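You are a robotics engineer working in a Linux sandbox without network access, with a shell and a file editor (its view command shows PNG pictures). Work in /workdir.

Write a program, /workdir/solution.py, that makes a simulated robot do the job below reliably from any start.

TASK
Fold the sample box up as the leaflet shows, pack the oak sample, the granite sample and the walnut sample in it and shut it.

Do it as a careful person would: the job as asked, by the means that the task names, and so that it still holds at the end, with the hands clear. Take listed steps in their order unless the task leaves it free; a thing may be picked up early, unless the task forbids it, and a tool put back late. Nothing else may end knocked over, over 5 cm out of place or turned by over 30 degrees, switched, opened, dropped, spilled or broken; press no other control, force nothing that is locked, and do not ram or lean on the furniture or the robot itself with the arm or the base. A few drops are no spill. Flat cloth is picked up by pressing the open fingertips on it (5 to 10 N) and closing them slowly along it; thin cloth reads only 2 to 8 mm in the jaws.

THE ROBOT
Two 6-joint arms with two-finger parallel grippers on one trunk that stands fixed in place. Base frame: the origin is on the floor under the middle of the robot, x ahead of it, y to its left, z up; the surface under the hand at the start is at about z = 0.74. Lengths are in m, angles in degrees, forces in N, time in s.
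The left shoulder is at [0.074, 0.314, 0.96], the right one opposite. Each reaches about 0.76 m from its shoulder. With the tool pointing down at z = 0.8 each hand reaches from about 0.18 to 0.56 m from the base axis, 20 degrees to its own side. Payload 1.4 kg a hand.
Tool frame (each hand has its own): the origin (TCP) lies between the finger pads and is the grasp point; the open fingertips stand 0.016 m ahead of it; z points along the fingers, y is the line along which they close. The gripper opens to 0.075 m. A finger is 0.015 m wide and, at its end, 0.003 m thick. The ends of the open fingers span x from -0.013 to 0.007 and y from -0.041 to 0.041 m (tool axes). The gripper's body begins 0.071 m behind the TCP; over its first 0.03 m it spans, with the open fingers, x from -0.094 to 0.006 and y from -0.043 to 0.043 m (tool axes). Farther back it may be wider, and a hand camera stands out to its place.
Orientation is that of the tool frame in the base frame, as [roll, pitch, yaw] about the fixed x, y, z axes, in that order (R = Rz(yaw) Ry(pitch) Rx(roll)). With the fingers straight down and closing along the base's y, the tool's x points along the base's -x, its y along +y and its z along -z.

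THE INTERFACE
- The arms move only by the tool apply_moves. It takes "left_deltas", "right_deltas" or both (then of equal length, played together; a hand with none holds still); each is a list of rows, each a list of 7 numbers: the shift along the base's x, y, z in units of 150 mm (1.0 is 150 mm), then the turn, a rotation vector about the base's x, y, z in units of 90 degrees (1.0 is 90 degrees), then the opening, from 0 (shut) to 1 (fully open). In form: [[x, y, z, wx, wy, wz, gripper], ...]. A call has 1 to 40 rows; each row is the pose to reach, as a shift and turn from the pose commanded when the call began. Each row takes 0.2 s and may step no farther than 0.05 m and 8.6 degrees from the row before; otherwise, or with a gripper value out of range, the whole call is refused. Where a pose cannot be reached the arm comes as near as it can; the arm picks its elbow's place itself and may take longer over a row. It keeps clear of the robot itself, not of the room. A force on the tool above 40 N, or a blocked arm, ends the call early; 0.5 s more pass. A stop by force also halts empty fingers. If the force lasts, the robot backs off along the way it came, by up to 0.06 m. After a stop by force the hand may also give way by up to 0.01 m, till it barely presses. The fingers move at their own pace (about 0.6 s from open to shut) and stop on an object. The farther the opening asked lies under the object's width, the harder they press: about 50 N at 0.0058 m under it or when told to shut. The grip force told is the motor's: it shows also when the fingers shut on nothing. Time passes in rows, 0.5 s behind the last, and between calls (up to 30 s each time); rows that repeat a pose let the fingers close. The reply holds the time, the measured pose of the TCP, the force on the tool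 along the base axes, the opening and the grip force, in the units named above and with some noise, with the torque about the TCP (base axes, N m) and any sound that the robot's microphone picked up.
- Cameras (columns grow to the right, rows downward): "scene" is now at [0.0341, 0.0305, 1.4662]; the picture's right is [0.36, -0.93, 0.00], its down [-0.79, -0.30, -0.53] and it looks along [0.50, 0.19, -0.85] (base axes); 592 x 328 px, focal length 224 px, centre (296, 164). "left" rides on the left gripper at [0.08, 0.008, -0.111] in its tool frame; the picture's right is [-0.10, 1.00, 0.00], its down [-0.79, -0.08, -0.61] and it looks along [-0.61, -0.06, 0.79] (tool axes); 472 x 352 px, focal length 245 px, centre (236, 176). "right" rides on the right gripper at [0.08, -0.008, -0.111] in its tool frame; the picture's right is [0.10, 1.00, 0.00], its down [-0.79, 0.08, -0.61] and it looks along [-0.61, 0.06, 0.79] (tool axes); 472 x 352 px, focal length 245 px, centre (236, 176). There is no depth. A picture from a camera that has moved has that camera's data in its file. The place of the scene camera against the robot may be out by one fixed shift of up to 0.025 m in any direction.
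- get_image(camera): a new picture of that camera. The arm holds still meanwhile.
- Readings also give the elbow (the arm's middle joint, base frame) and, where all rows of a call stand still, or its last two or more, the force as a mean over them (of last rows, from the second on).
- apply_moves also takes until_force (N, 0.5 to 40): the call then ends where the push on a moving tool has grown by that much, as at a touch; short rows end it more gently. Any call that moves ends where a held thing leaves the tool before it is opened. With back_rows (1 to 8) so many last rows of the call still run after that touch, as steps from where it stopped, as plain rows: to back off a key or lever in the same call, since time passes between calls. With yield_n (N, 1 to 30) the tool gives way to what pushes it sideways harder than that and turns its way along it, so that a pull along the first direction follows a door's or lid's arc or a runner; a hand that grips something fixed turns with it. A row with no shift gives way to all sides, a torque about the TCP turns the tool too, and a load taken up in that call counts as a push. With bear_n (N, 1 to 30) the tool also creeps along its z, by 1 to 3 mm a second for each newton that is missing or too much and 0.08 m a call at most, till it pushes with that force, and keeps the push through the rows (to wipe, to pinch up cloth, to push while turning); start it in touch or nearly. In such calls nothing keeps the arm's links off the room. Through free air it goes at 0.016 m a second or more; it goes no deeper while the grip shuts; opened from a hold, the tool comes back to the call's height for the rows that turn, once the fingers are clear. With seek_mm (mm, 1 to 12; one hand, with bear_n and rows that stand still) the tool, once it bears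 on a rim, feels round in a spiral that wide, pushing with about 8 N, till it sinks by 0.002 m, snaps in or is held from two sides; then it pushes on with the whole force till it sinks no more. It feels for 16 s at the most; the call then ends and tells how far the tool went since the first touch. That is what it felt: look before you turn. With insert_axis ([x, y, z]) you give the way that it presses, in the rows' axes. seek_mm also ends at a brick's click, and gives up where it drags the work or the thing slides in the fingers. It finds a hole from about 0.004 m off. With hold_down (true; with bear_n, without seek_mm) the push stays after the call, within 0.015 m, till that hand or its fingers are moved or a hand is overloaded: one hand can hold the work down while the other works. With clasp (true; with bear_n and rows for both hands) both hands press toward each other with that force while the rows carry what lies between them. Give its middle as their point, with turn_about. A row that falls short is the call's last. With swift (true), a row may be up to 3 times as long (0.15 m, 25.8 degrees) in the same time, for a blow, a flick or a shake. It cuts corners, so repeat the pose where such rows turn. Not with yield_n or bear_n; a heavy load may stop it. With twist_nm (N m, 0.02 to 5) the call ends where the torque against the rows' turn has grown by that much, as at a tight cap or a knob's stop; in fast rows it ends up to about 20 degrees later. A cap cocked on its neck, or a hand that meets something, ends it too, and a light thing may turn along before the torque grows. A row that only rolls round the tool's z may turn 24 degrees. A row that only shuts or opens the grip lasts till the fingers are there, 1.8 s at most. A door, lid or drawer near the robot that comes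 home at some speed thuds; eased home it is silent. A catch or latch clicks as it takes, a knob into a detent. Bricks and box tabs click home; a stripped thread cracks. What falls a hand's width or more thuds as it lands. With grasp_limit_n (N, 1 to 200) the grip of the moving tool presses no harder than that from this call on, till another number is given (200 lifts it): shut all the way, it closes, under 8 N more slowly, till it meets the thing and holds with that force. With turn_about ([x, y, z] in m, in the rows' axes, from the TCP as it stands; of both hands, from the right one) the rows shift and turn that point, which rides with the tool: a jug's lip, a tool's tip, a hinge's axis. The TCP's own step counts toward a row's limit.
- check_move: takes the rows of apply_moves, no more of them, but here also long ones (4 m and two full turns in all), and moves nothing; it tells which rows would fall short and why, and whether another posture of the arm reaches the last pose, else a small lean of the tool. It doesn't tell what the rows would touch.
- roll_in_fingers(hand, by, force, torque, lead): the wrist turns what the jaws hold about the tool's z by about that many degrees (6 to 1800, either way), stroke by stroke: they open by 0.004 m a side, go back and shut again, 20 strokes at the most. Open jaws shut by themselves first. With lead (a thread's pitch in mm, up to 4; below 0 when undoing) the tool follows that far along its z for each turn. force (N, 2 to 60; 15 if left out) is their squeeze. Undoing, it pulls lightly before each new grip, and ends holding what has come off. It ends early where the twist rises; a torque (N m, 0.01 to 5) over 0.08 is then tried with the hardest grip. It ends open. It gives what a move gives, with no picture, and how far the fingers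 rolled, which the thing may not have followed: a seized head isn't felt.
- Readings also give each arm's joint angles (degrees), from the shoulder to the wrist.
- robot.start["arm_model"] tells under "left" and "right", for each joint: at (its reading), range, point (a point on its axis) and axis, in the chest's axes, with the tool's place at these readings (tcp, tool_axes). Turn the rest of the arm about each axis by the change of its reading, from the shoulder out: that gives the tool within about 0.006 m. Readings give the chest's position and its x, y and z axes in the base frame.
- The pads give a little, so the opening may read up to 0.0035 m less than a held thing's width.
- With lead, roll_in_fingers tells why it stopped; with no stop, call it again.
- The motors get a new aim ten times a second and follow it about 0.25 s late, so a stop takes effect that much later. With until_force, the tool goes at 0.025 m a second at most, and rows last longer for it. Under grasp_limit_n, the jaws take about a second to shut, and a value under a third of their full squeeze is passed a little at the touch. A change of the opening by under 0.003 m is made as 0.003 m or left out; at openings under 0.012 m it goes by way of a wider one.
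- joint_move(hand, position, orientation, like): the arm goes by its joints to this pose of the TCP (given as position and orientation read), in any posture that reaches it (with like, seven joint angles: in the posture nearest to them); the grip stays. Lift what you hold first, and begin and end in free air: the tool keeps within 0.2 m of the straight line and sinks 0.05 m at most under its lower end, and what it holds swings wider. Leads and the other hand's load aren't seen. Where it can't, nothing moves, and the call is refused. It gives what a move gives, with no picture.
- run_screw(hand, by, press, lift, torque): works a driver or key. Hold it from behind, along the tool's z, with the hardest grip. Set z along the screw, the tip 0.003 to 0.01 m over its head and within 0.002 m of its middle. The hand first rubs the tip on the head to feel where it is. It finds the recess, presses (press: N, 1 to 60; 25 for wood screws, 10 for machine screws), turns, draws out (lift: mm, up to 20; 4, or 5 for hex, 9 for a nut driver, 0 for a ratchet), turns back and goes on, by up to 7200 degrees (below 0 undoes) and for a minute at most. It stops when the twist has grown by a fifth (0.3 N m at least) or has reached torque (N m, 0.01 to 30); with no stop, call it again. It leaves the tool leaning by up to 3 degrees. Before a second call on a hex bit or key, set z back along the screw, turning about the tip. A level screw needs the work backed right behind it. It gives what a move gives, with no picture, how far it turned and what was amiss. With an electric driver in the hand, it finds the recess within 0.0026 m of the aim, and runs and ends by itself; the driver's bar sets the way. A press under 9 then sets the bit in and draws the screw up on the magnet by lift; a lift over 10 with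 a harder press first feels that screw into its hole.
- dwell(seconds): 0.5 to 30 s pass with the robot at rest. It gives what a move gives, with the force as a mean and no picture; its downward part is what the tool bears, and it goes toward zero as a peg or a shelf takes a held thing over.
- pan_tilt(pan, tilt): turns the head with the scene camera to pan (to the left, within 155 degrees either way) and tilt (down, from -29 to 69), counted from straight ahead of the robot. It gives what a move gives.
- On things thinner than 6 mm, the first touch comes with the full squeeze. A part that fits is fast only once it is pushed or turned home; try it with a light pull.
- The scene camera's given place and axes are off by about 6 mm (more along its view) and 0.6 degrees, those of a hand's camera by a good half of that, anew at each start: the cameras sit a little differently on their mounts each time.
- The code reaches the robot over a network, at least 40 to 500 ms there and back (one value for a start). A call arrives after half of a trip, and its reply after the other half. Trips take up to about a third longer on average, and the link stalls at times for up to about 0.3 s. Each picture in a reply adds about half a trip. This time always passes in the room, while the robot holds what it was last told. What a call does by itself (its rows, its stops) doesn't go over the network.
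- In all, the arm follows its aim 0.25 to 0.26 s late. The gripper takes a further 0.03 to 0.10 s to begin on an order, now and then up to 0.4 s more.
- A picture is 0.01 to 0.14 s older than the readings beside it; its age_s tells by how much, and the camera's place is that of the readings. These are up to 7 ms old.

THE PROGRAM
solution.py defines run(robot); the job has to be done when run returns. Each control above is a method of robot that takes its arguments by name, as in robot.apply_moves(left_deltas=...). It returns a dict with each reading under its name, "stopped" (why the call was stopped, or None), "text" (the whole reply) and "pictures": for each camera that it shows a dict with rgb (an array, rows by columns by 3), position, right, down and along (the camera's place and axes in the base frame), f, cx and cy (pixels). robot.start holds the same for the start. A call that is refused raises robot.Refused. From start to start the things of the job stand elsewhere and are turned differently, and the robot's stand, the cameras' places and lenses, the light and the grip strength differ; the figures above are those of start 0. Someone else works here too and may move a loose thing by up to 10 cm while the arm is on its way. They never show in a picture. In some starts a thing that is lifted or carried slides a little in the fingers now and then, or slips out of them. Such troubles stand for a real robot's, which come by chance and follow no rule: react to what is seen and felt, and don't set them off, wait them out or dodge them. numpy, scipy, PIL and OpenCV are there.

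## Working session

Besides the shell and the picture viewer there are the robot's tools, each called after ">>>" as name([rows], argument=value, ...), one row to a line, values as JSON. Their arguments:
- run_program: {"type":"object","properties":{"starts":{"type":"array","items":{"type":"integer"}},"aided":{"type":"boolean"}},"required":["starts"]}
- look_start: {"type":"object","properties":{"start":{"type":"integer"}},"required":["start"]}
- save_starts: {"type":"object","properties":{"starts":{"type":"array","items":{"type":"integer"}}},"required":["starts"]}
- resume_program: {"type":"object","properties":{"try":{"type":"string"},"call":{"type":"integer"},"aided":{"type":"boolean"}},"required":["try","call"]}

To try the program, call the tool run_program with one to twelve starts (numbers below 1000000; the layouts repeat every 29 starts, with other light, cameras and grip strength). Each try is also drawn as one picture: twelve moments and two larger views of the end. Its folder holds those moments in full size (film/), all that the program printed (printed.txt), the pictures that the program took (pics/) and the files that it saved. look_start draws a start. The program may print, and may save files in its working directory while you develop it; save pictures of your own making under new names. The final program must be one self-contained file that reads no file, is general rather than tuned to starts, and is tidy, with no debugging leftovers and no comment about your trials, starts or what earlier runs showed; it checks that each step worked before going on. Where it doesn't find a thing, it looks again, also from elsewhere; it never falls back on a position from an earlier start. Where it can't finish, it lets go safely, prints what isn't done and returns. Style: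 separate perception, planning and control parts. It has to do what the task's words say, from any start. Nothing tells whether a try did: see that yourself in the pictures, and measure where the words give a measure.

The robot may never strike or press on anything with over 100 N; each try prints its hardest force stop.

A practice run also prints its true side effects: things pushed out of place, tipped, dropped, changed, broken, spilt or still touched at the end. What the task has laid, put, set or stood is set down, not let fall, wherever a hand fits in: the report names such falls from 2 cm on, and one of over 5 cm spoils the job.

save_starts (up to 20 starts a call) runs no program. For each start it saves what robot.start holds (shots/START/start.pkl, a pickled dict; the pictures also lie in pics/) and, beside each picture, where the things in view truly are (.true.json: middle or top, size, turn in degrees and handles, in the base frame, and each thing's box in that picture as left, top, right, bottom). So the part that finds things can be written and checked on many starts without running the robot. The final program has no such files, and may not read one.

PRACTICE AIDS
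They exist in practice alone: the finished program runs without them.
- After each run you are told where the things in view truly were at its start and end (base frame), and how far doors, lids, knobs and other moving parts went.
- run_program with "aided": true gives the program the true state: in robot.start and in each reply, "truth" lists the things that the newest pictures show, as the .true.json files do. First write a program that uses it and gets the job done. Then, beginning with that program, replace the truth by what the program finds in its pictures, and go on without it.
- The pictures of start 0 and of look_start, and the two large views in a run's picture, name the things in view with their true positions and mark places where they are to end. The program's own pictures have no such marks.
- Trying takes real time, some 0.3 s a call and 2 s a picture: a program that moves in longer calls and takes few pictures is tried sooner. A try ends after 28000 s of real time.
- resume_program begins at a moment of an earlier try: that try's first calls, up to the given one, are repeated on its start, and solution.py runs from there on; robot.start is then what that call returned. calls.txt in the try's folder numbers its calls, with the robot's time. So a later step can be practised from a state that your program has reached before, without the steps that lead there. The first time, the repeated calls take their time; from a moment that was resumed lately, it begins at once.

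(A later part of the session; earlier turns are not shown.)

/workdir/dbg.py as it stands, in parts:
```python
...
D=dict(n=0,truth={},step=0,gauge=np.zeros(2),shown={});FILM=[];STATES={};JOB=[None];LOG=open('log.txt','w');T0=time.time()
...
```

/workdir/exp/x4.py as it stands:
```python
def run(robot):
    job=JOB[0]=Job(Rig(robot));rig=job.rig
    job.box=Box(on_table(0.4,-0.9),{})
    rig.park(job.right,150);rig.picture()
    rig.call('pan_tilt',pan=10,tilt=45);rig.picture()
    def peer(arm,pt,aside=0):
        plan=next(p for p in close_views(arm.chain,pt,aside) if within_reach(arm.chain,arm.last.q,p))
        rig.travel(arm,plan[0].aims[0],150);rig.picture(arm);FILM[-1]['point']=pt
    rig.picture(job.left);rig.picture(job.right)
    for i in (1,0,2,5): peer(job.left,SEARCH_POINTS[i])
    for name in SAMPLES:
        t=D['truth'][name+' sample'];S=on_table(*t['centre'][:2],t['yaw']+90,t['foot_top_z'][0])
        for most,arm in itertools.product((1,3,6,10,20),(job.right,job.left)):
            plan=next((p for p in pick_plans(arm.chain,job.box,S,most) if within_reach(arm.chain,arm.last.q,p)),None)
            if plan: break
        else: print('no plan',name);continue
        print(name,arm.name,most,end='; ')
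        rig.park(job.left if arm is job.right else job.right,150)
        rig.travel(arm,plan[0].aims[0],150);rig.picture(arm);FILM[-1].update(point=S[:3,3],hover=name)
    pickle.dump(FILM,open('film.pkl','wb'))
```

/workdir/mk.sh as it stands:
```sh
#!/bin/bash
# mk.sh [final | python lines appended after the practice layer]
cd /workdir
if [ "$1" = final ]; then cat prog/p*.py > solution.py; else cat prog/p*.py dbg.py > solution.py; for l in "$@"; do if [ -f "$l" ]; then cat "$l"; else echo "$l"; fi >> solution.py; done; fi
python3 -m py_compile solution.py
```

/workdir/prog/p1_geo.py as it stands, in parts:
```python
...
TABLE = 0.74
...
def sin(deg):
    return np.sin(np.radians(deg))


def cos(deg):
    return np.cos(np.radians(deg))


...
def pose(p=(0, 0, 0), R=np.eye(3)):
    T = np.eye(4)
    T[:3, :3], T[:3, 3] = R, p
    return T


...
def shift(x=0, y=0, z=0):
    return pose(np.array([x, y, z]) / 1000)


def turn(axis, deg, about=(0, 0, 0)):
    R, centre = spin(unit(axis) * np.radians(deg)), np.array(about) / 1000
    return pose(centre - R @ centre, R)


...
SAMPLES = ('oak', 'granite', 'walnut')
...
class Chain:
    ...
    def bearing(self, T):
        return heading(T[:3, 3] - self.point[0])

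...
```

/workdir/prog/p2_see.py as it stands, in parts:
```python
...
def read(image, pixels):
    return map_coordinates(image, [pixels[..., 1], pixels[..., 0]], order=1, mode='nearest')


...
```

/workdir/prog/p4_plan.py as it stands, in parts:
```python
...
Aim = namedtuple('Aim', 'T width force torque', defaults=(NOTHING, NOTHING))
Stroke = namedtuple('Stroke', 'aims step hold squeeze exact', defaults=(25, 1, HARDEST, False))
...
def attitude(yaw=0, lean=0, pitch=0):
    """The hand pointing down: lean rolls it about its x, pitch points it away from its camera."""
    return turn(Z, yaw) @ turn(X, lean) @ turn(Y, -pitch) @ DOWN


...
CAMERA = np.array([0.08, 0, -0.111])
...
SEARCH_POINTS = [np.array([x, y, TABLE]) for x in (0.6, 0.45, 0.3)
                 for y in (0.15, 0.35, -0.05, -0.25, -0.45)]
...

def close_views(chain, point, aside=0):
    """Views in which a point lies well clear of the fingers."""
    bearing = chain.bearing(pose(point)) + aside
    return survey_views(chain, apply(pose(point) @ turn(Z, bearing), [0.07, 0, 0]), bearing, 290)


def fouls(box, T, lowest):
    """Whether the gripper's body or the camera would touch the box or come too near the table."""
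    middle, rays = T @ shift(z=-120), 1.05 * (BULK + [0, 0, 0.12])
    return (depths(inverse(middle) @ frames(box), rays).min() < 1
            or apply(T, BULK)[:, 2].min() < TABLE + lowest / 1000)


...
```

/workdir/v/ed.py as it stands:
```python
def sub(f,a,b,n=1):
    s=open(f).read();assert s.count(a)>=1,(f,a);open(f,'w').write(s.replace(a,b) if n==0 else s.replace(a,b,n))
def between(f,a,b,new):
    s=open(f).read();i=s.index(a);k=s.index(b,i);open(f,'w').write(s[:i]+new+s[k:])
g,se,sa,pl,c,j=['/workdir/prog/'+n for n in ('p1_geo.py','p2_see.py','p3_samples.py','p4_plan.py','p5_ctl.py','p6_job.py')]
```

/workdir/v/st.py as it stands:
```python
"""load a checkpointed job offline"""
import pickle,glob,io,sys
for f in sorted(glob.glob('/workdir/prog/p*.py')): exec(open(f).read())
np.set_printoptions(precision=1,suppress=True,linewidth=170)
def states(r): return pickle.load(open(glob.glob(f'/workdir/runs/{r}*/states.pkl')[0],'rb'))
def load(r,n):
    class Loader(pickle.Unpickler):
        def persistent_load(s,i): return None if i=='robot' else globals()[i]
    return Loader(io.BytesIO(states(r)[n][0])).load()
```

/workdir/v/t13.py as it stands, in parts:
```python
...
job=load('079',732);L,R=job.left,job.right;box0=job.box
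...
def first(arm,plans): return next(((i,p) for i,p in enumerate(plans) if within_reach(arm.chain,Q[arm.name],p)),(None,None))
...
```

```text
    plan=next(p for p in close_views(arm.chain,pt,aside) if within_reach(arm.chain,arm.last.q,p))
StopIteration

start 51: the program crashed; ended at 11 s after 10 calls; force stops 0; side effects: none; picture: runs/080_start51/film.png
truly, at the start (base frame, m): sample box middle [0.4, -0.203, 0.741], turned -127.0 degrees; oak sample middle [0.597, 0.28, 0.758], turned 168.0 degrees; sample box inside top [0.401, -0.204, 0.743], turned -127.0 degrees; granite sample middle [0.576, 0.176, 0.758], turned 168.0 degrees; walnut sample middle [0.555, 0.072, 0.758], turned 168.0 degrees; sample box front wall middle [0.318, -0.143, 0.741], turned to -0.0 degrees (shut 90.0, open 0.0); sample box wall top middle [0.296, -0.126, 0.741], turned to -0.0 degrees (shut 90.0, open 0.0); sample box inner wall middle [0.274, -0.11, 0.741], turned to -0.0 degrees (shut 90.0, open 0.0); sample box right front ear middle [0.242, -0.243, 0.741], turned to -0.0 degrees (shut 90.0, open 0.0); sample box right side middle [0.324, -0.305, 0.741], turned to 0.0 degrees (shut 90.0, open 0.0); sample box left front ear middle [0.393, -0.041, 0.741], turned to -0.0 degrees (shut 90.0, open 0.0); sample box left side middle [0.475, -0.102, 0.741], turned to 0.0 degrees (shut 90.0, open 0.0); sample box back wall middle [0.481, -0.264, 0.741], turned to -0.0 degrees (shut 90.0, open 0.0); sample box right back ear middle [0.405, -0.365, 0.741], turned to 0.0 degrees (shut 90.0, open 0.0); sample box left back ear middle [0.556, -0.162, 0.741], turned to 0.0 degrees (shut 90.0, open 0.0); sample box lid middle [0.558, -0.321, 0.741], turned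 to 0.0 degrees (shut 90.0, open 0.0)
truly, at the end (base frame, m): sample box middle [0.4, -0.203, 0.741], turned -127.0 degrees; oak sample middle [0.597, 0.28, 0.758], turned 168.0 degrees; sample box inside top [0.401, -0.204, 0.743], turned -127.0 degrees; granite sample middle [0.576, 0.176, 0.758], turned 168.0 degrees; walnut sample middle [0.555, 0.072, 0.758], turned 168.0 degrees; sample board middle [0.576, 0.176, 0.744], turned 168.0 degrees; orange work t-shirt middle [0.337, 0.223, 0.751], its own corners (two of the hem, then the upper outer ends) [[0.292, 0.38, 0.749], [0.384, 0.38, 0.75], [0.437, 0.278, 0.75], [0.236, 0.278, 0.75]], the middle of its top edge [0.337, 0.406, 0.742], 28% lying open; sample box left front ear middle [0.393, -0.041, 0.741], turned to -0.0 degrees (shut 90.0, open 0.0); sample box left side middle [0.475, -0.102, 0.741], turned to 0.0 degrees (shut 90.0, open 0.0); sample box right side middle [0.324, -0.305, 0.741], turned to 0.0 degrees (shut 90.0, open 0.0); sample box right back ear middle [0.405, -0.365, 0.741], turned to 0.0 degrees (shut 90.0, open 0.0); sample box right front ear middle [0.242, -0.243, 0.741], turned to -0.0 degrees (shut 90.0, open 0.0); sample box right lid wing middle [0.491, -0.416, 0.741], turned to 0.0 degrees (shut 90.0, open 0.0); sample box left back ear middle [0.556, -0.162, 0.741], turned to 0.0 degrees (shut 90.0, open 0.0); sample box back wall middle [0.481, -0.264, 0.741], turned to -0.0 degrees (shut 90.0, open 0.0); sample box front wall middle [0.318, -0.143, 0.741], turned to -0.0 degrees (shut 90.0, open 0.0)
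truly, parts that move: sample box front wall turns from 90 (shut) to 0 (open) degrees: -0 at the start, -0 to -0 on the way, -0 at the end; sample box wall top turns from 90 (shut) to 0 (open) degrees: -0 at the start, -0 to -0 on the way, -0 at the end; sample box inner wall turns from 90 (shut) to 0 (open) degrees: -0 at the start, -0 to -0 on the way, -0 at the end; sample box right front ear turns from 90 (shut) to 0 (open) degrees: -0 at the start, -0 to -0 on the way, -0 at the end; sample box right side turns from 90 (shut) to 0 (open) degrees: 0 at the start, 0 to 0 on the way, 0 at the end; sample box left front ear turns from 90 (shut) to 0 (open) degrees: -0 at the start, -0 to -0 on the way, -0 at the end; sample box left side turns from 90 (shut) to 0 (open) degrees: 0 at the start, 0 to 0 on the way, 0 at the end; sample box back wall turns from 90 (shut) to 0 (open) degrees: -0 at the start, -0 to -0 on the way, -0 at the end
Traceback (most recent call last):
  File "solution.py", line 2020, in run
    for i in (1,0,2,5): peer(job.left,SEARCH_POINTS[i])
                        ~~~~^^^^^^^^^^^^^^^^^^^^^^^^^^^
  File "solution.py", line 2017, in peer
    plan=next(p for p in close_views(arm.chain,pt,aside) if within_reach(arm.chain,arm.last.q,p))
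StopIteration

start 63: the program crashed; ended at 10 s after 10 calls; force stops 0; side effects: none; picture: runs/080_start63/film.png
truly, at the start (base frame, m): sample box middle [0.338, -0.361, 0.741], turned -80.0 degrees; oak sample middle [0.529, 0.084, 0.758], turned 179.0 degrees; sample box inside top [0.34, -0.361, 0.743], turned -80.0 degrees; granite sample middle [0.528, -0.022, 0.758], turned 179.0 degrees; walnut sample middle [0.527, -0.128, 0.758], turned 179.0 degrees; sample box left side middle [0.317, -0.237, 0.741], turned to 0.0 degrees (shut 90.0, open 0.0); sample box front wall middle [0.239, -0.379, 0.741], turned to -0.0 degrees (shut 90.0, open 0.0); sample box left front ear middle [0.216, -0.255, 0.741], turned to -0.0 degrees (shut 90.0, open 0.0); sample box wall top middle [0.211, -0.383, 0.741], turned to -0.0 degrees (shut 90.0, open 0.0); sample box back wall middle [0.438, -0.344, 0.741], turned to -0.0 degrees (shut 90.0, open 0.0); sample box left back ear middle [0.416, -0.22, 0.741], turned to 0.0 degrees (shut 90.0, open 0.0); sample box inner wall middle [0.184, -0.388, 0.741], turned to -0.0 degrees (shut 90.0, open 0.0); sample box right side middle [0.36, -0.486, 0.741], turned to 0.0 degrees (shut 90.0, open 0.0); sample box right front ear middle [0.259, -0.503, 0.741], turned to -0.0 degrees (shut 90.0, open 0.0); sample box right back ear middle [0.459, -0.468, 0.741], turned to 0.0 degrees (shut 90.0, open 0.0); sample box lid middle [0.533, -0.328, 0.741], turned to 0.0 degrees (shut 90.0, open 0.0)
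truly, at the end (base frame, m): sample box middle [0.338, -0.361, 0.741], turned -80.0 degrees; oak sample middle [0.529, 0.084, 0.758], turned 179.0 degrees; sample box inside top [0.34, -0.361, 0.743], turned -80.0 degrees; granite sample middle [0.528, -0.022, 0.758], turned 179.0 degrees; walnut sample middle [0.527, -0.128, 0.758], turned 179.0 degrees; sample board middle [0.528, -0.022, 0.744], turned 179.0 degrees; sample box leaflet middle [0.704, 0.36, 0.875], turned -90.0 degrees; sample box right front ear middle [0.259, -0.503, 0.741], turned to -0.0 degrees (shut 90.0, open 0.0); sample box front wall middle [0.239, -0.379, 0.741], turned to -0.0 degrees (shut 90.0, open 0.0); sample box right side middle [0.36, -0.486, 0.741], turned to 0.0 degrees (shut 90.0, open 0.0); sample box wall top middle [0.211, -0.383, 0.741], turned to -0.0 degrees (shut 90.0, open 0.0); sample box inner wall middle [0.184, -0.388, 0.741], turned to -0.0 degrees (shut 90.0, open 0.0); orange work t-shirt middle [0.337, 0.023, 0.751], its own corners (two of the hem, then the upper outer ends) [[0.292, 0.18, 0.749], [0.383, 0.18, 0.75], [0.437, 0.078, 0.75], [0.236, 0.078, 0.75]], the middle of its top edge [0.337, 0.206, 0.742], 28% lying open; sample box right back ear middle [0.459, -0.468, 0.741], turned to 0.0 degrees (shut 90.0, open 0.0); sample box back wall middle [0.438, -0.344, 0.741], turned to -0.0 degrees (shut 90.0, open 0.0); sample box left front ear middle [0.216, -0.255, 0.741], turned to -0.0 degrees (shut 90.0, open 0.0)
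truly, parts that move: sample box left side turns from 90 (shut) to 0 (open) degrees: 0 at the start, 0 to 0 on the way, 0 at the end; sample box front wall turns from 90 (shut) to 0 (open) degrees: -0 at the start, -0 to -0 on the way, -0 at the end; sample box left front ear turns from 90 (shut) to 0 (open) degrees: -0 at the start, -0 to -0 on the way, -0 at the end; sample box wall top turns from 90 (shut) to 0 (open) degrees: -0 at the start, -0 to -0 on the way, -0 at the end; sample box back wall turns from 90 (shut) to 0 (open) degrees: -0 at the start, -0 to -0 on the way, -0 at the end; sample box left back ear turns from 90 (shut) to 0 (open) degrees: 0 at the start, 0 to 0 on the way, 0 at the end; sample box inner wall turns from 90 (shut) to 0 (open) degrees: -0 at the start, -0 to -0 on the way, -0 at the end; sample box right side turns from 90 (shut) to 0 (open) degrees: 0 at the start, 0 to 0 on the way, 0 at the end
Traceback (most recent call last):
  File "solution.py", line 2020, in run
    for i in (1,0,2,5): peer(job.left,SEARCH_POINTS[i])
                        ~~~~^^^^^^^^^^^^^^^^^^^^^^^^^^^
  File "solution.py", line 2017, in peer
    plan=next(p for p in close_views(arm.chain,pt,aside) if within_reach(arm.chain,arm.last.q,p))
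StopIteration

start 72: the program crashed; ended at 13 s after 10 calls; force stops 0; side effects: none; picture: runs/080_start72/film.png
truly, at the start (base frame, m): sample box middle [0.374, -0.258, 0.742], turned -112.0 degrees; oak sample middle [0.586, 0.134, 0.758], turned 170.0 degrees; sample box inside top [0.375, -0.259, 0.743], turned -112.0 degrees; granite sample middle [0.568, 0.029, 0.758], turned 170.0 degrees; walnut sample middle [0.55, -0.075, 0.758], turned 170.0 degrees; sample box front wall middle [0.28, -0.22, 0.742], turned to -0.0 degrees (shut 90.0, open 0.0); sample box wall top middle [0.254, -0.21, 0.742], turned to -0.0 degrees (shut 90.0, open 0.0); sample box inner wall middle [0.229, -0.2, 0.742], turned to -0.0 degrees (shut 90.0, open 0.0); sample box right front ear middle [0.232, -0.337, 0.742], turned to -0.0 degrees (shut 90.0, open 0.0); orange work t-shirt middle [0.337, 0.073, 0.751], its own corners (two of the hem, then the upper outer ends) [[0.292, 0.23, 0.749], [0.384, 0.23, 0.75], [0.437, 0.128, 0.75], [0.236, 0.128, 0.75]], the middle of its top edge [0.337, 0.256, 0.742], 28% lying open; sample box right side middle [0.326, -0.375, 0.742], turned to 0.0 degrees (shut 90.0, open 0.0); sample box left front ear middle [0.326, -0.103, 0.743], turned to 2.0 degrees (shut 90.0, open 0.0); sample box left side middle [0.421, -0.141, 0.742], turned to 0.0 degrees (shut 90.0, open 0.0); sample box back wall middle [0.468, -0.296, 0.741], turned to 0.0 degrees (shut 90.0, open 0.0); sample box right back ear middle [0.42, -0.413, 0.741], turned to 0.0 degrees (shut 90.0, open 0.0); sample box left back ear middle [0.514, -0.179, 0.742], turned to 0.0 degrees (shut 90.0, open 0.0)
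truly, at the end (base frame, m): sample box middle [0.374, -0.258, 0.742], turned -112.0 degrees; oak sample middle [0.586, 0.134, 0.758], turned 170.0 degrees; sample box inside top [0.375, -0.259, 0.743], turned -112.0 degrees; granite sample middle [0.568, 0.029, 0.758], turned 170.0 degrees; walnut sample middle [0.55, -0.075, 0.758], turned 170.0 degrees; sample board middle [0.568, 0.029, 0.744], turned 170.0 degrees; orange work t-shirt middle [0.337, 0.073, 0.751], its own corners (two of the hem, then the upper outer ends) [[0.292, 0.23, 0.749], [0.384, 0.23, 0.75], [0.437, 0.128, 0.75], [0.236, 0.128, 0.75]], the middle of its top edge [0.337, 0.256, 0.742], 28% lying open; sample box right side middle [0.326, -0.375, 0.742], turned to 0.0 degrees (shut 90.0, open 0.0); sample box right front ear middle [0.232, -0.337, 0.742], turned to -0.0 degrees (shut 90.0, open 0.0); sample box leaflet middle [0.704, 0.41, 0.875], turned -90.0 degrees; sample box right back ear middle [0.42, -0.413, 0.741], turned to 0.0 degrees (shut 90.0, open 0.0); sample box front wall middle [0.28, -0.22, 0.742], turned to -0.0 degrees (shut 90.0, open 0.0); sample box wall top middle [0.254, -0.21, 0.742], turned to -0.0 degrees (shut 90.0, open 0.0); sample box left side middle [0.421, -0.141, 0.742], turned to 0.0 degrees (shut 90.0, open 0.0); sample box right lid wing middle [0.516, -0.441, 0.742], turned to 0.0 degrees (shut 90.0, open 0.0); sample box back wall middle [0.468, -0.296, 0.741], turned to 0.0 degrees (shut 90.0, open 0.0)
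truly, parts that move: sample box front wall turns from 90 (shut) to 0 (open) degrees: -0 at the start, -0 to -0 on the way, -0 at the end; sample box wall top turns from 90 (shut) to 0 (open) degrees: -0 at the start, -0 to -0 on the way, -0 at the end; sample box inner wall turns from 90 (shut) to 0 (open) degrees: -0 at the start, -0 to -0 on the way, -0 at the end; sample box right front ear turns from 90 (shut) to 0 (open) degrees: -0 at the start, -0 to -0 on the way, -0 at the end; sample box right side turns from 90 (shut) to 0 (open) degrees: 0 at the start, 0 to 0 on the way, 0 at the end; sample box left front ear turns from 90 (shut) to 0 (open) degrees: 2 at the start, 2 to 2 on the way, 2 at the end; sample box left side turns from 90 (shut) to 0 (open) degrees: 0 at the start, 0 to 0 on the way, 0 at the end; sample box back wall turns from 90 (shut) to 0 (open) degrees: 0 at the start, 0 to 0 on the way, 0 at the end
Traceback (most recent call last):
  File "solution.py", line 2020, in run
    for i in (1,0,2,5): peer(job.left,SEARCH_POINTS[i])
                        ~~~~^^^^^^^^^^^^^^^^^^^^^^^^^^^
  File "solution.py", line 2017, in peer
    plan=next(p for p in close_views(arm.chain,pt,aside) if within_reach(arm.chain,arm.last.q,p))
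StopIteration

start 84: the program crashed; ended at 11 s after 10 calls; force stops 0; side effects: none; picture: runs/080_start84/film.png
truly, at the start (base frame, m): sample box middle [0.397, -0.27, 0.741], turned -92.0 degrees; oak sample middle [0.571, 0.187, 0.758], turned -170.0 degrees; sample box inside top [0.399, -0.27, 0.743], turned -92.0 degrees; granite sample middle [0.589, 0.082, 0.758], turned -170.0 degrees; walnut sample middle [0.607, -0.022, 0.758], turned -170.0 degrees; sample box front wall middle [0.296, -0.266, 0.741], turned to -0.0 degrees (shut 90.0, open 0.0); sample box wall top middle [0.268, -0.265, 0.741], turned to -0.0 degrees (shut 90.0, open 0.0); sample box inner wall middle [0.241, -0.263, 0.741], turned to -0.0 degrees (shut 90.0, open 0.0); sample box left front ear middle [0.3, -0.14, 0.741], turned to -0.0 degrees (shut 90.0, open 0.0); sample box left side middle [0.402, -0.143, 0.741], turned to 0.0 degrees (shut 90.0, open 0.0); sample box right front ear middle [0.29, -0.391, 0.741], turned to -0.0 degrees (shut 90.0, open 0.0); sample box right side middle [0.392, -0.396, 0.741], turned to 0.0 degrees (shut 90.0, open 0.0); sample box back wall middle [0.498, -0.273, 0.741], turned to -0.0 degrees (shut 90.0, open 0.0); sample box left back ear middle [0.503, -0.148, 0.741], turned to 0.0 degrees (shut 90.0, open 0.0); sample box right back ear middle [0.493, -0.399, 0.741], turned to 0.0 degrees (shut 90.0, open 0.0); sample box lid middle [0.594, -0.277, 0.741], turned to 0.0 degrees (shut 90.0, open 0.0)
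truly, at the end (base frame, m): sample box middle [0.397, -0.27, 0.741], turned -92.0 degrees; oak sample middle [0.571, 0.187, 0.758], turned -170.0 degrees; sample box inside top [0.399, -0.27, 0.743], turned -92.0 degrees; granite sample middle [0.589, 0.082, 0.758], turned -170.0 degrees; walnut sample middle [0.607, -0.022, 0.758], turned -170.0 degrees; sample board middle [0.589, 0.082, 0.744], turned -170.0 degrees; orange work t-shirt middle [0.337, 0.123, 0.751], its own corners (two of the hem, then the upper outer ends) [[0.291, 0.28, 0.749], [0.383, 0.28, 0.75], [0.437, 0.178, 0.75], [0.236, 0.178, 0.75]], the middle of its top edge [0.337, 0.306, 0.742], 28% lying open; sample box right front ear middle [0.29, -0.391, 0.741], turned to -0.0 degrees (shut 90.0, open 0.0); sample box right side middle [0.392, -0.396, 0.741], turned to 0.0 degrees (shut 90.0, open 0.0); sample box wall top middle [0.268, -0.265, 0.741], turned to -0.0 degrees (shut 90.0, open 0.0); sample box front wall middle [0.296, -0.266, 0.741], turned to -0.0 degrees (shut 90.0, open 0.0); sample box inner wall middle [0.241, -0.263, 0.741], turned to -0.0 degrees (shut 90.0, open 0.0); sample box left back ear middle [0.503, -0.148, 0.741], turned to 0.0 degrees (shut 90.0, open 0.0); sample box leaflet middle [0.704, 0.46, 0.875], turned -90.0 degrees; sample box left lid wing middle [0.602, -0.162, 0.741], turned to 0.0 degrees (shut 90.0, open 0.0); sample box right back ear middle [0.493, -0.399, 0.741], turned to 0.0 degrees (shut 90.0, open 0.0)
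truly, parts that move: sample box front wall turns from 90 (shut) to 0 (open) degrees: -0 at the start, -0 to -0 on the way, -0 at the end; sample box wall top turns from 90 (shut) to 0 (open) degrees: -0 at the start, -0 to -0 on the way, -0 at the end; sample box inner wall turns from 90 (shut) to 0 (open) degrees: -0 at the start, -0 to -0 on the way, -0 at the end; sample box left front ear turns from 90 (shut) to 0 (open) degrees: -0 at the start, -0 to -0 on the way, -0 at the end; sample box left side turns from 90 (shut) to 0 (open) degrees: 0 at the start, 0 to 0 on the way, 0 at the end; sample box right front ear turns from 90 (shut) to 0 (open) degrees: -0 at the start, -0 to -0 on the way, -0 at the end; sample box right side turns from 90 (shut) to 0 (open) degrees: 0 at the start, 0 to 0 on the way, 0 at the end; sample box back wall turns from 90 (shut) to 0 (open) degrees: -0 at the start, -0 to -0 on the way, -0 at the end
Traceback (most recent call last):
  File "solution.py", line 2020, in run
    for i in (1,0,2,5): peer(job.left,SEARCH_POINTS[i])
                        ~~~~^^^^^^^^^^^^^^^^^^^^^^^^^^^
  File "solution.py", line 2017, in peer
    plan=next(p for p in close_views(arm.chain,pt,aside) if within_reach(arm.chain,arm.last.q,p))
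StopIteration

start 87: the program crashed; ended at 11 s after 10 calls; force stops 0; side effects: none; picture: runs/080_start87/film.png
truly, at the start (base frame, m): sample box middle [0.408, -0.082, 0.742], turned -97.0 degrees; oak sample middle [0.595, 0.387, 0.76], turned 175.0 degrees; sample box inside top [0.409, -0.083, 0.744], turned -97.0 degrees; granite sample middle [0.586, 0.281, 0.76], turned 175.0 degrees; walnut sample middle [0.577, 0.175, 0.759], turned 175.0 degrees; sample box wall top middle [0.28, -0.066, 0.742], turned to -0.0 degrees (shut 90.0, open 0.0); sample box inner wall middle [0.252, -0.062, 0.743], turned to -0.0 degrees (shut 90.0, open 0.0); sample box front wall middle [0.307, -0.069, 0.742], turned to -0.0 degrees (shut 90.0, open 0.0); orange work t-shirt middle [0.387, 0.223, 0.751], its own corners (two of the hem, then the upper outer ends) [[0.342, 0.38, 0.749], [0.434, 0.38, 0.75], [0.487, 0.278, 0.75], [0.286, 0.278, 0.75]], the middle of its top edge [0.387, 0.406, 0.742], 28% lying open; sample box right front ear middle [0.29, -0.194, 0.742], turned to -0.0 degrees (shut 90.0, open 0.0); sample box left front ear middle [0.322, 0.056, 0.744], turned to 1.6 degrees (shut 90.0, open 0.0); sample box right side middle [0.391, -0.207, 0.742], turned to 0.0 degrees (shut 90.0, open 0.0); sample box left side middle [0.424, 0.043, 0.743], turned to 0.1 degrees (shut 90.0, open 0.0); sample box back wall middle [0.508, -0.095, 0.742], turned to 0.0 degrees (shut 90.0, open 0.0); sample box right back ear middle [0.491, -0.22, 0.742], turned to 0.0 degrees (shut 90.0, open 0.0); sample box left back ear middle [0.524, 0.03, 0.743], turned to -0.0 degrees (shut 90.0, open 0.0)
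truly, at the end (base frame, m): sample box middle [0.408, -0.082, 0.742], turned -97.0 degrees; oak sample middle [0.595, 0.387, 0.76], turned 175.0 degrees; sample box inside top [0.409, -0.083, 0.744], turned -97.0 degrees; granite sample middle [0.586, 0.281, 0.76], turned 175.0 degrees; walnut sample middle [0.577, 0.175, 0.759], turned 175.0 degrees; sample board middle [0.586, 0.281, 0.746], turned 175.0 degrees; sample box left back ear middle [0.524, 0.03, 0.743], turned to -0.0 degrees (shut 90.0, open 0.0); sample box left side middle [0.424, 0.043, 0.743], turned to 0.1 degrees (shut 90.0, open 0.0); sample box left lid wing middle [0.621, 0.007, 0.743], turned to -0.0 degrees (shut 90.0, open 0.0); orange work t-shirt middle [0.387, 0.223, 0.751], its own corners (two of the hem, then the upper outer ends) [[0.342, 0.38, 0.749], [0.434, 0.38, 0.75], [0.487, 0.278, 0.75], [0.286, 0.278, 0.75]], the middle of its top edge [0.387, 0.406, 0.742], 28% lying open; sample box left front ear middle [0.322, 0.056, 0.744], turned to 1.6 degrees (shut 90.0, open 0.0); sample box back wall middle [0.508, -0.095, 0.742], turned to 0.0 degrees (shut 90.0, open 0.0); sample box lid middle [0.603, -0.108, 0.742], turned to 0.0 degrees (shut 90.0, open 0.0); sample box lid flap middle [0.694, -0.119, 0.742], turned to -0.0 degrees (shut 90.0, open 0.0); sample box front wall middle [0.307, -0.069, 0.742], turned to -0.0 degrees (shut 90.0, open 0.0); sample box right front ear middle [0.29, -0.194, 0.742], turned to -0.0 degrees (shut 90.0, open 0.0)
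truly, parts that move: sample box wall top turns from 90 (shut) to 0 (open) degrees: -0 at the start, -0 to -0 on the way, -0 at the end; sample box inner wall turns from 90 (shut) to 0 (open) degrees: -0 at the start, -0 to -0 on the way, -0 at the end; sample box front wall turns from 90 (shut) to 0 (open) degrees: -0 at the start, -0 to -0 on the way, -0 at the end; sample box right front ear turns from 90 (shut) to 0 (open) degrees: -0 at the start, -0 to -0 on the way, -0 at the end; sample box left front ear turns from 90 (shut) to 0 (open) degrees: 1.6 at the start, 1.6 to 1.6 on the way, 1.6 at the end; sample box right side turns from 90 (shut) to 0 (open) degrees: 0 at the start, 0 to 0 on the way, 0 at the end; sample box left side turns from 90 (shut) to 0 (open) degrees: 0.1 at the start, 0.1 to 0.1 on the way, 0.1 at the end; sample box back wall turns from 90 (shut) to 0 (open) degrees: 0 at the start, 0 to 0 on the way, 0 at the end
Traceback (most recent call last):
  File "solution.py", line 2020, in run
    for i in (1,0,2,5): peer(job.left,SEARCH_POINTS[i])
                        ~~~~^^^^^^^^^^^^^^^^^^^^^^^^^^^
  File "solution.py", line 2017, in peer
    plan=next(p for p in close_views(arm.chain,pt,aside) if within_reach(arm.chain,arm.last.q,p))
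StopIteration
```

```bash
cd /workdir; python3 - <<'EOF'
exec(open('/workdir/v/ed.py').read())
between(pl,"def close_views","def fouls",'''def sample_views(chain, point, asides):
    """Views in which a point lies well clear of the fingers, as steep as they can be."""
    for slant, aside in itertools.product((20, 28, 34, 40, 46, 52), asides):
        camera = (pose(point) @ turn(Z, chain.bearing(pose(point)) + aside)
                  @ shift(-300 * sin(slant) / cos(slant), 0, 300) @ attitude(pitch=slant - 16))
        yield [Stroke([Aim(camera @ pose(-CAMERA), 0)])]


''')
s=open('exp/x4.py').read().replace("close_views(arm.chain,pt,aside)","sample_views(arm.chain,pt,aside)").replace("aside=0","aside=(0,)")
s=s.replace("    for name in SAMPLES:","    peer(job.left,np.array([*D['truth']['granite sample']['centre'][:2],TABLE]),(30,-30))\n    for name in SAMPLES:").replace("(1,0,2,5)","(1,0,2)")
open('exp/x4.py','w').write(s)
EOF
cat > v/t14.py <<'EOF'
exec(open('/workdir/v/t13.py').read().split('for k in')[0])
for pt in SEARCH_POINTS+[np.array([.68,.025,TABLE]),np.array([.68,-.08,TABLE]),np.array([.68,.13,TABLE])]:
    print(pt*100,[first(a,sample_views(a.chain,pt,s))[0] for a in (L,R) for s in ((0,),(30,-30))])
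EOF
python3 v/t14.py
```

```text
[60. 15. 74.] [2, 4, 4, 10]
[60. 35. 74.] [2, 4, None, None]
[60. -5. 74.] [3, 8, 3, 6]
[ 60. -25.  74.] [5, None, 2, 4]
[ 60. -45.  74.] [None, None, 2, 4]
[45. 15. 74.] [0, 0, 3, 6]
[45. 35. 74.] [0, 0, 5, None]
[45. -5. 74.] [1, 2, 0, 0]
[ 45. -25.  74.] [4, 10, 0, 0]
[ 45. -45.  74.] [None, None, 0, 0]
[30. 15. 74.] [0, 0, 1, 2]
[30. 35. 74.] [0, 0, 4, 10]
[30. -5. 74.] [0, 0, 0, 0]
[ 30. -25.  74.] [3, 6, 0, 0]
[ 30. -45.  74.] [5, None, 0, 0]
[68.   2.5 74. ] [4, 10, 4, 10]
[68. -8. 74.] [5, 10, 4, 8]
[68. 13. 74.] [3, 8, 5, None]
```

```bash
cd /workdir; ./mk.sh exp/x4.py
```

```text
(no output)
```

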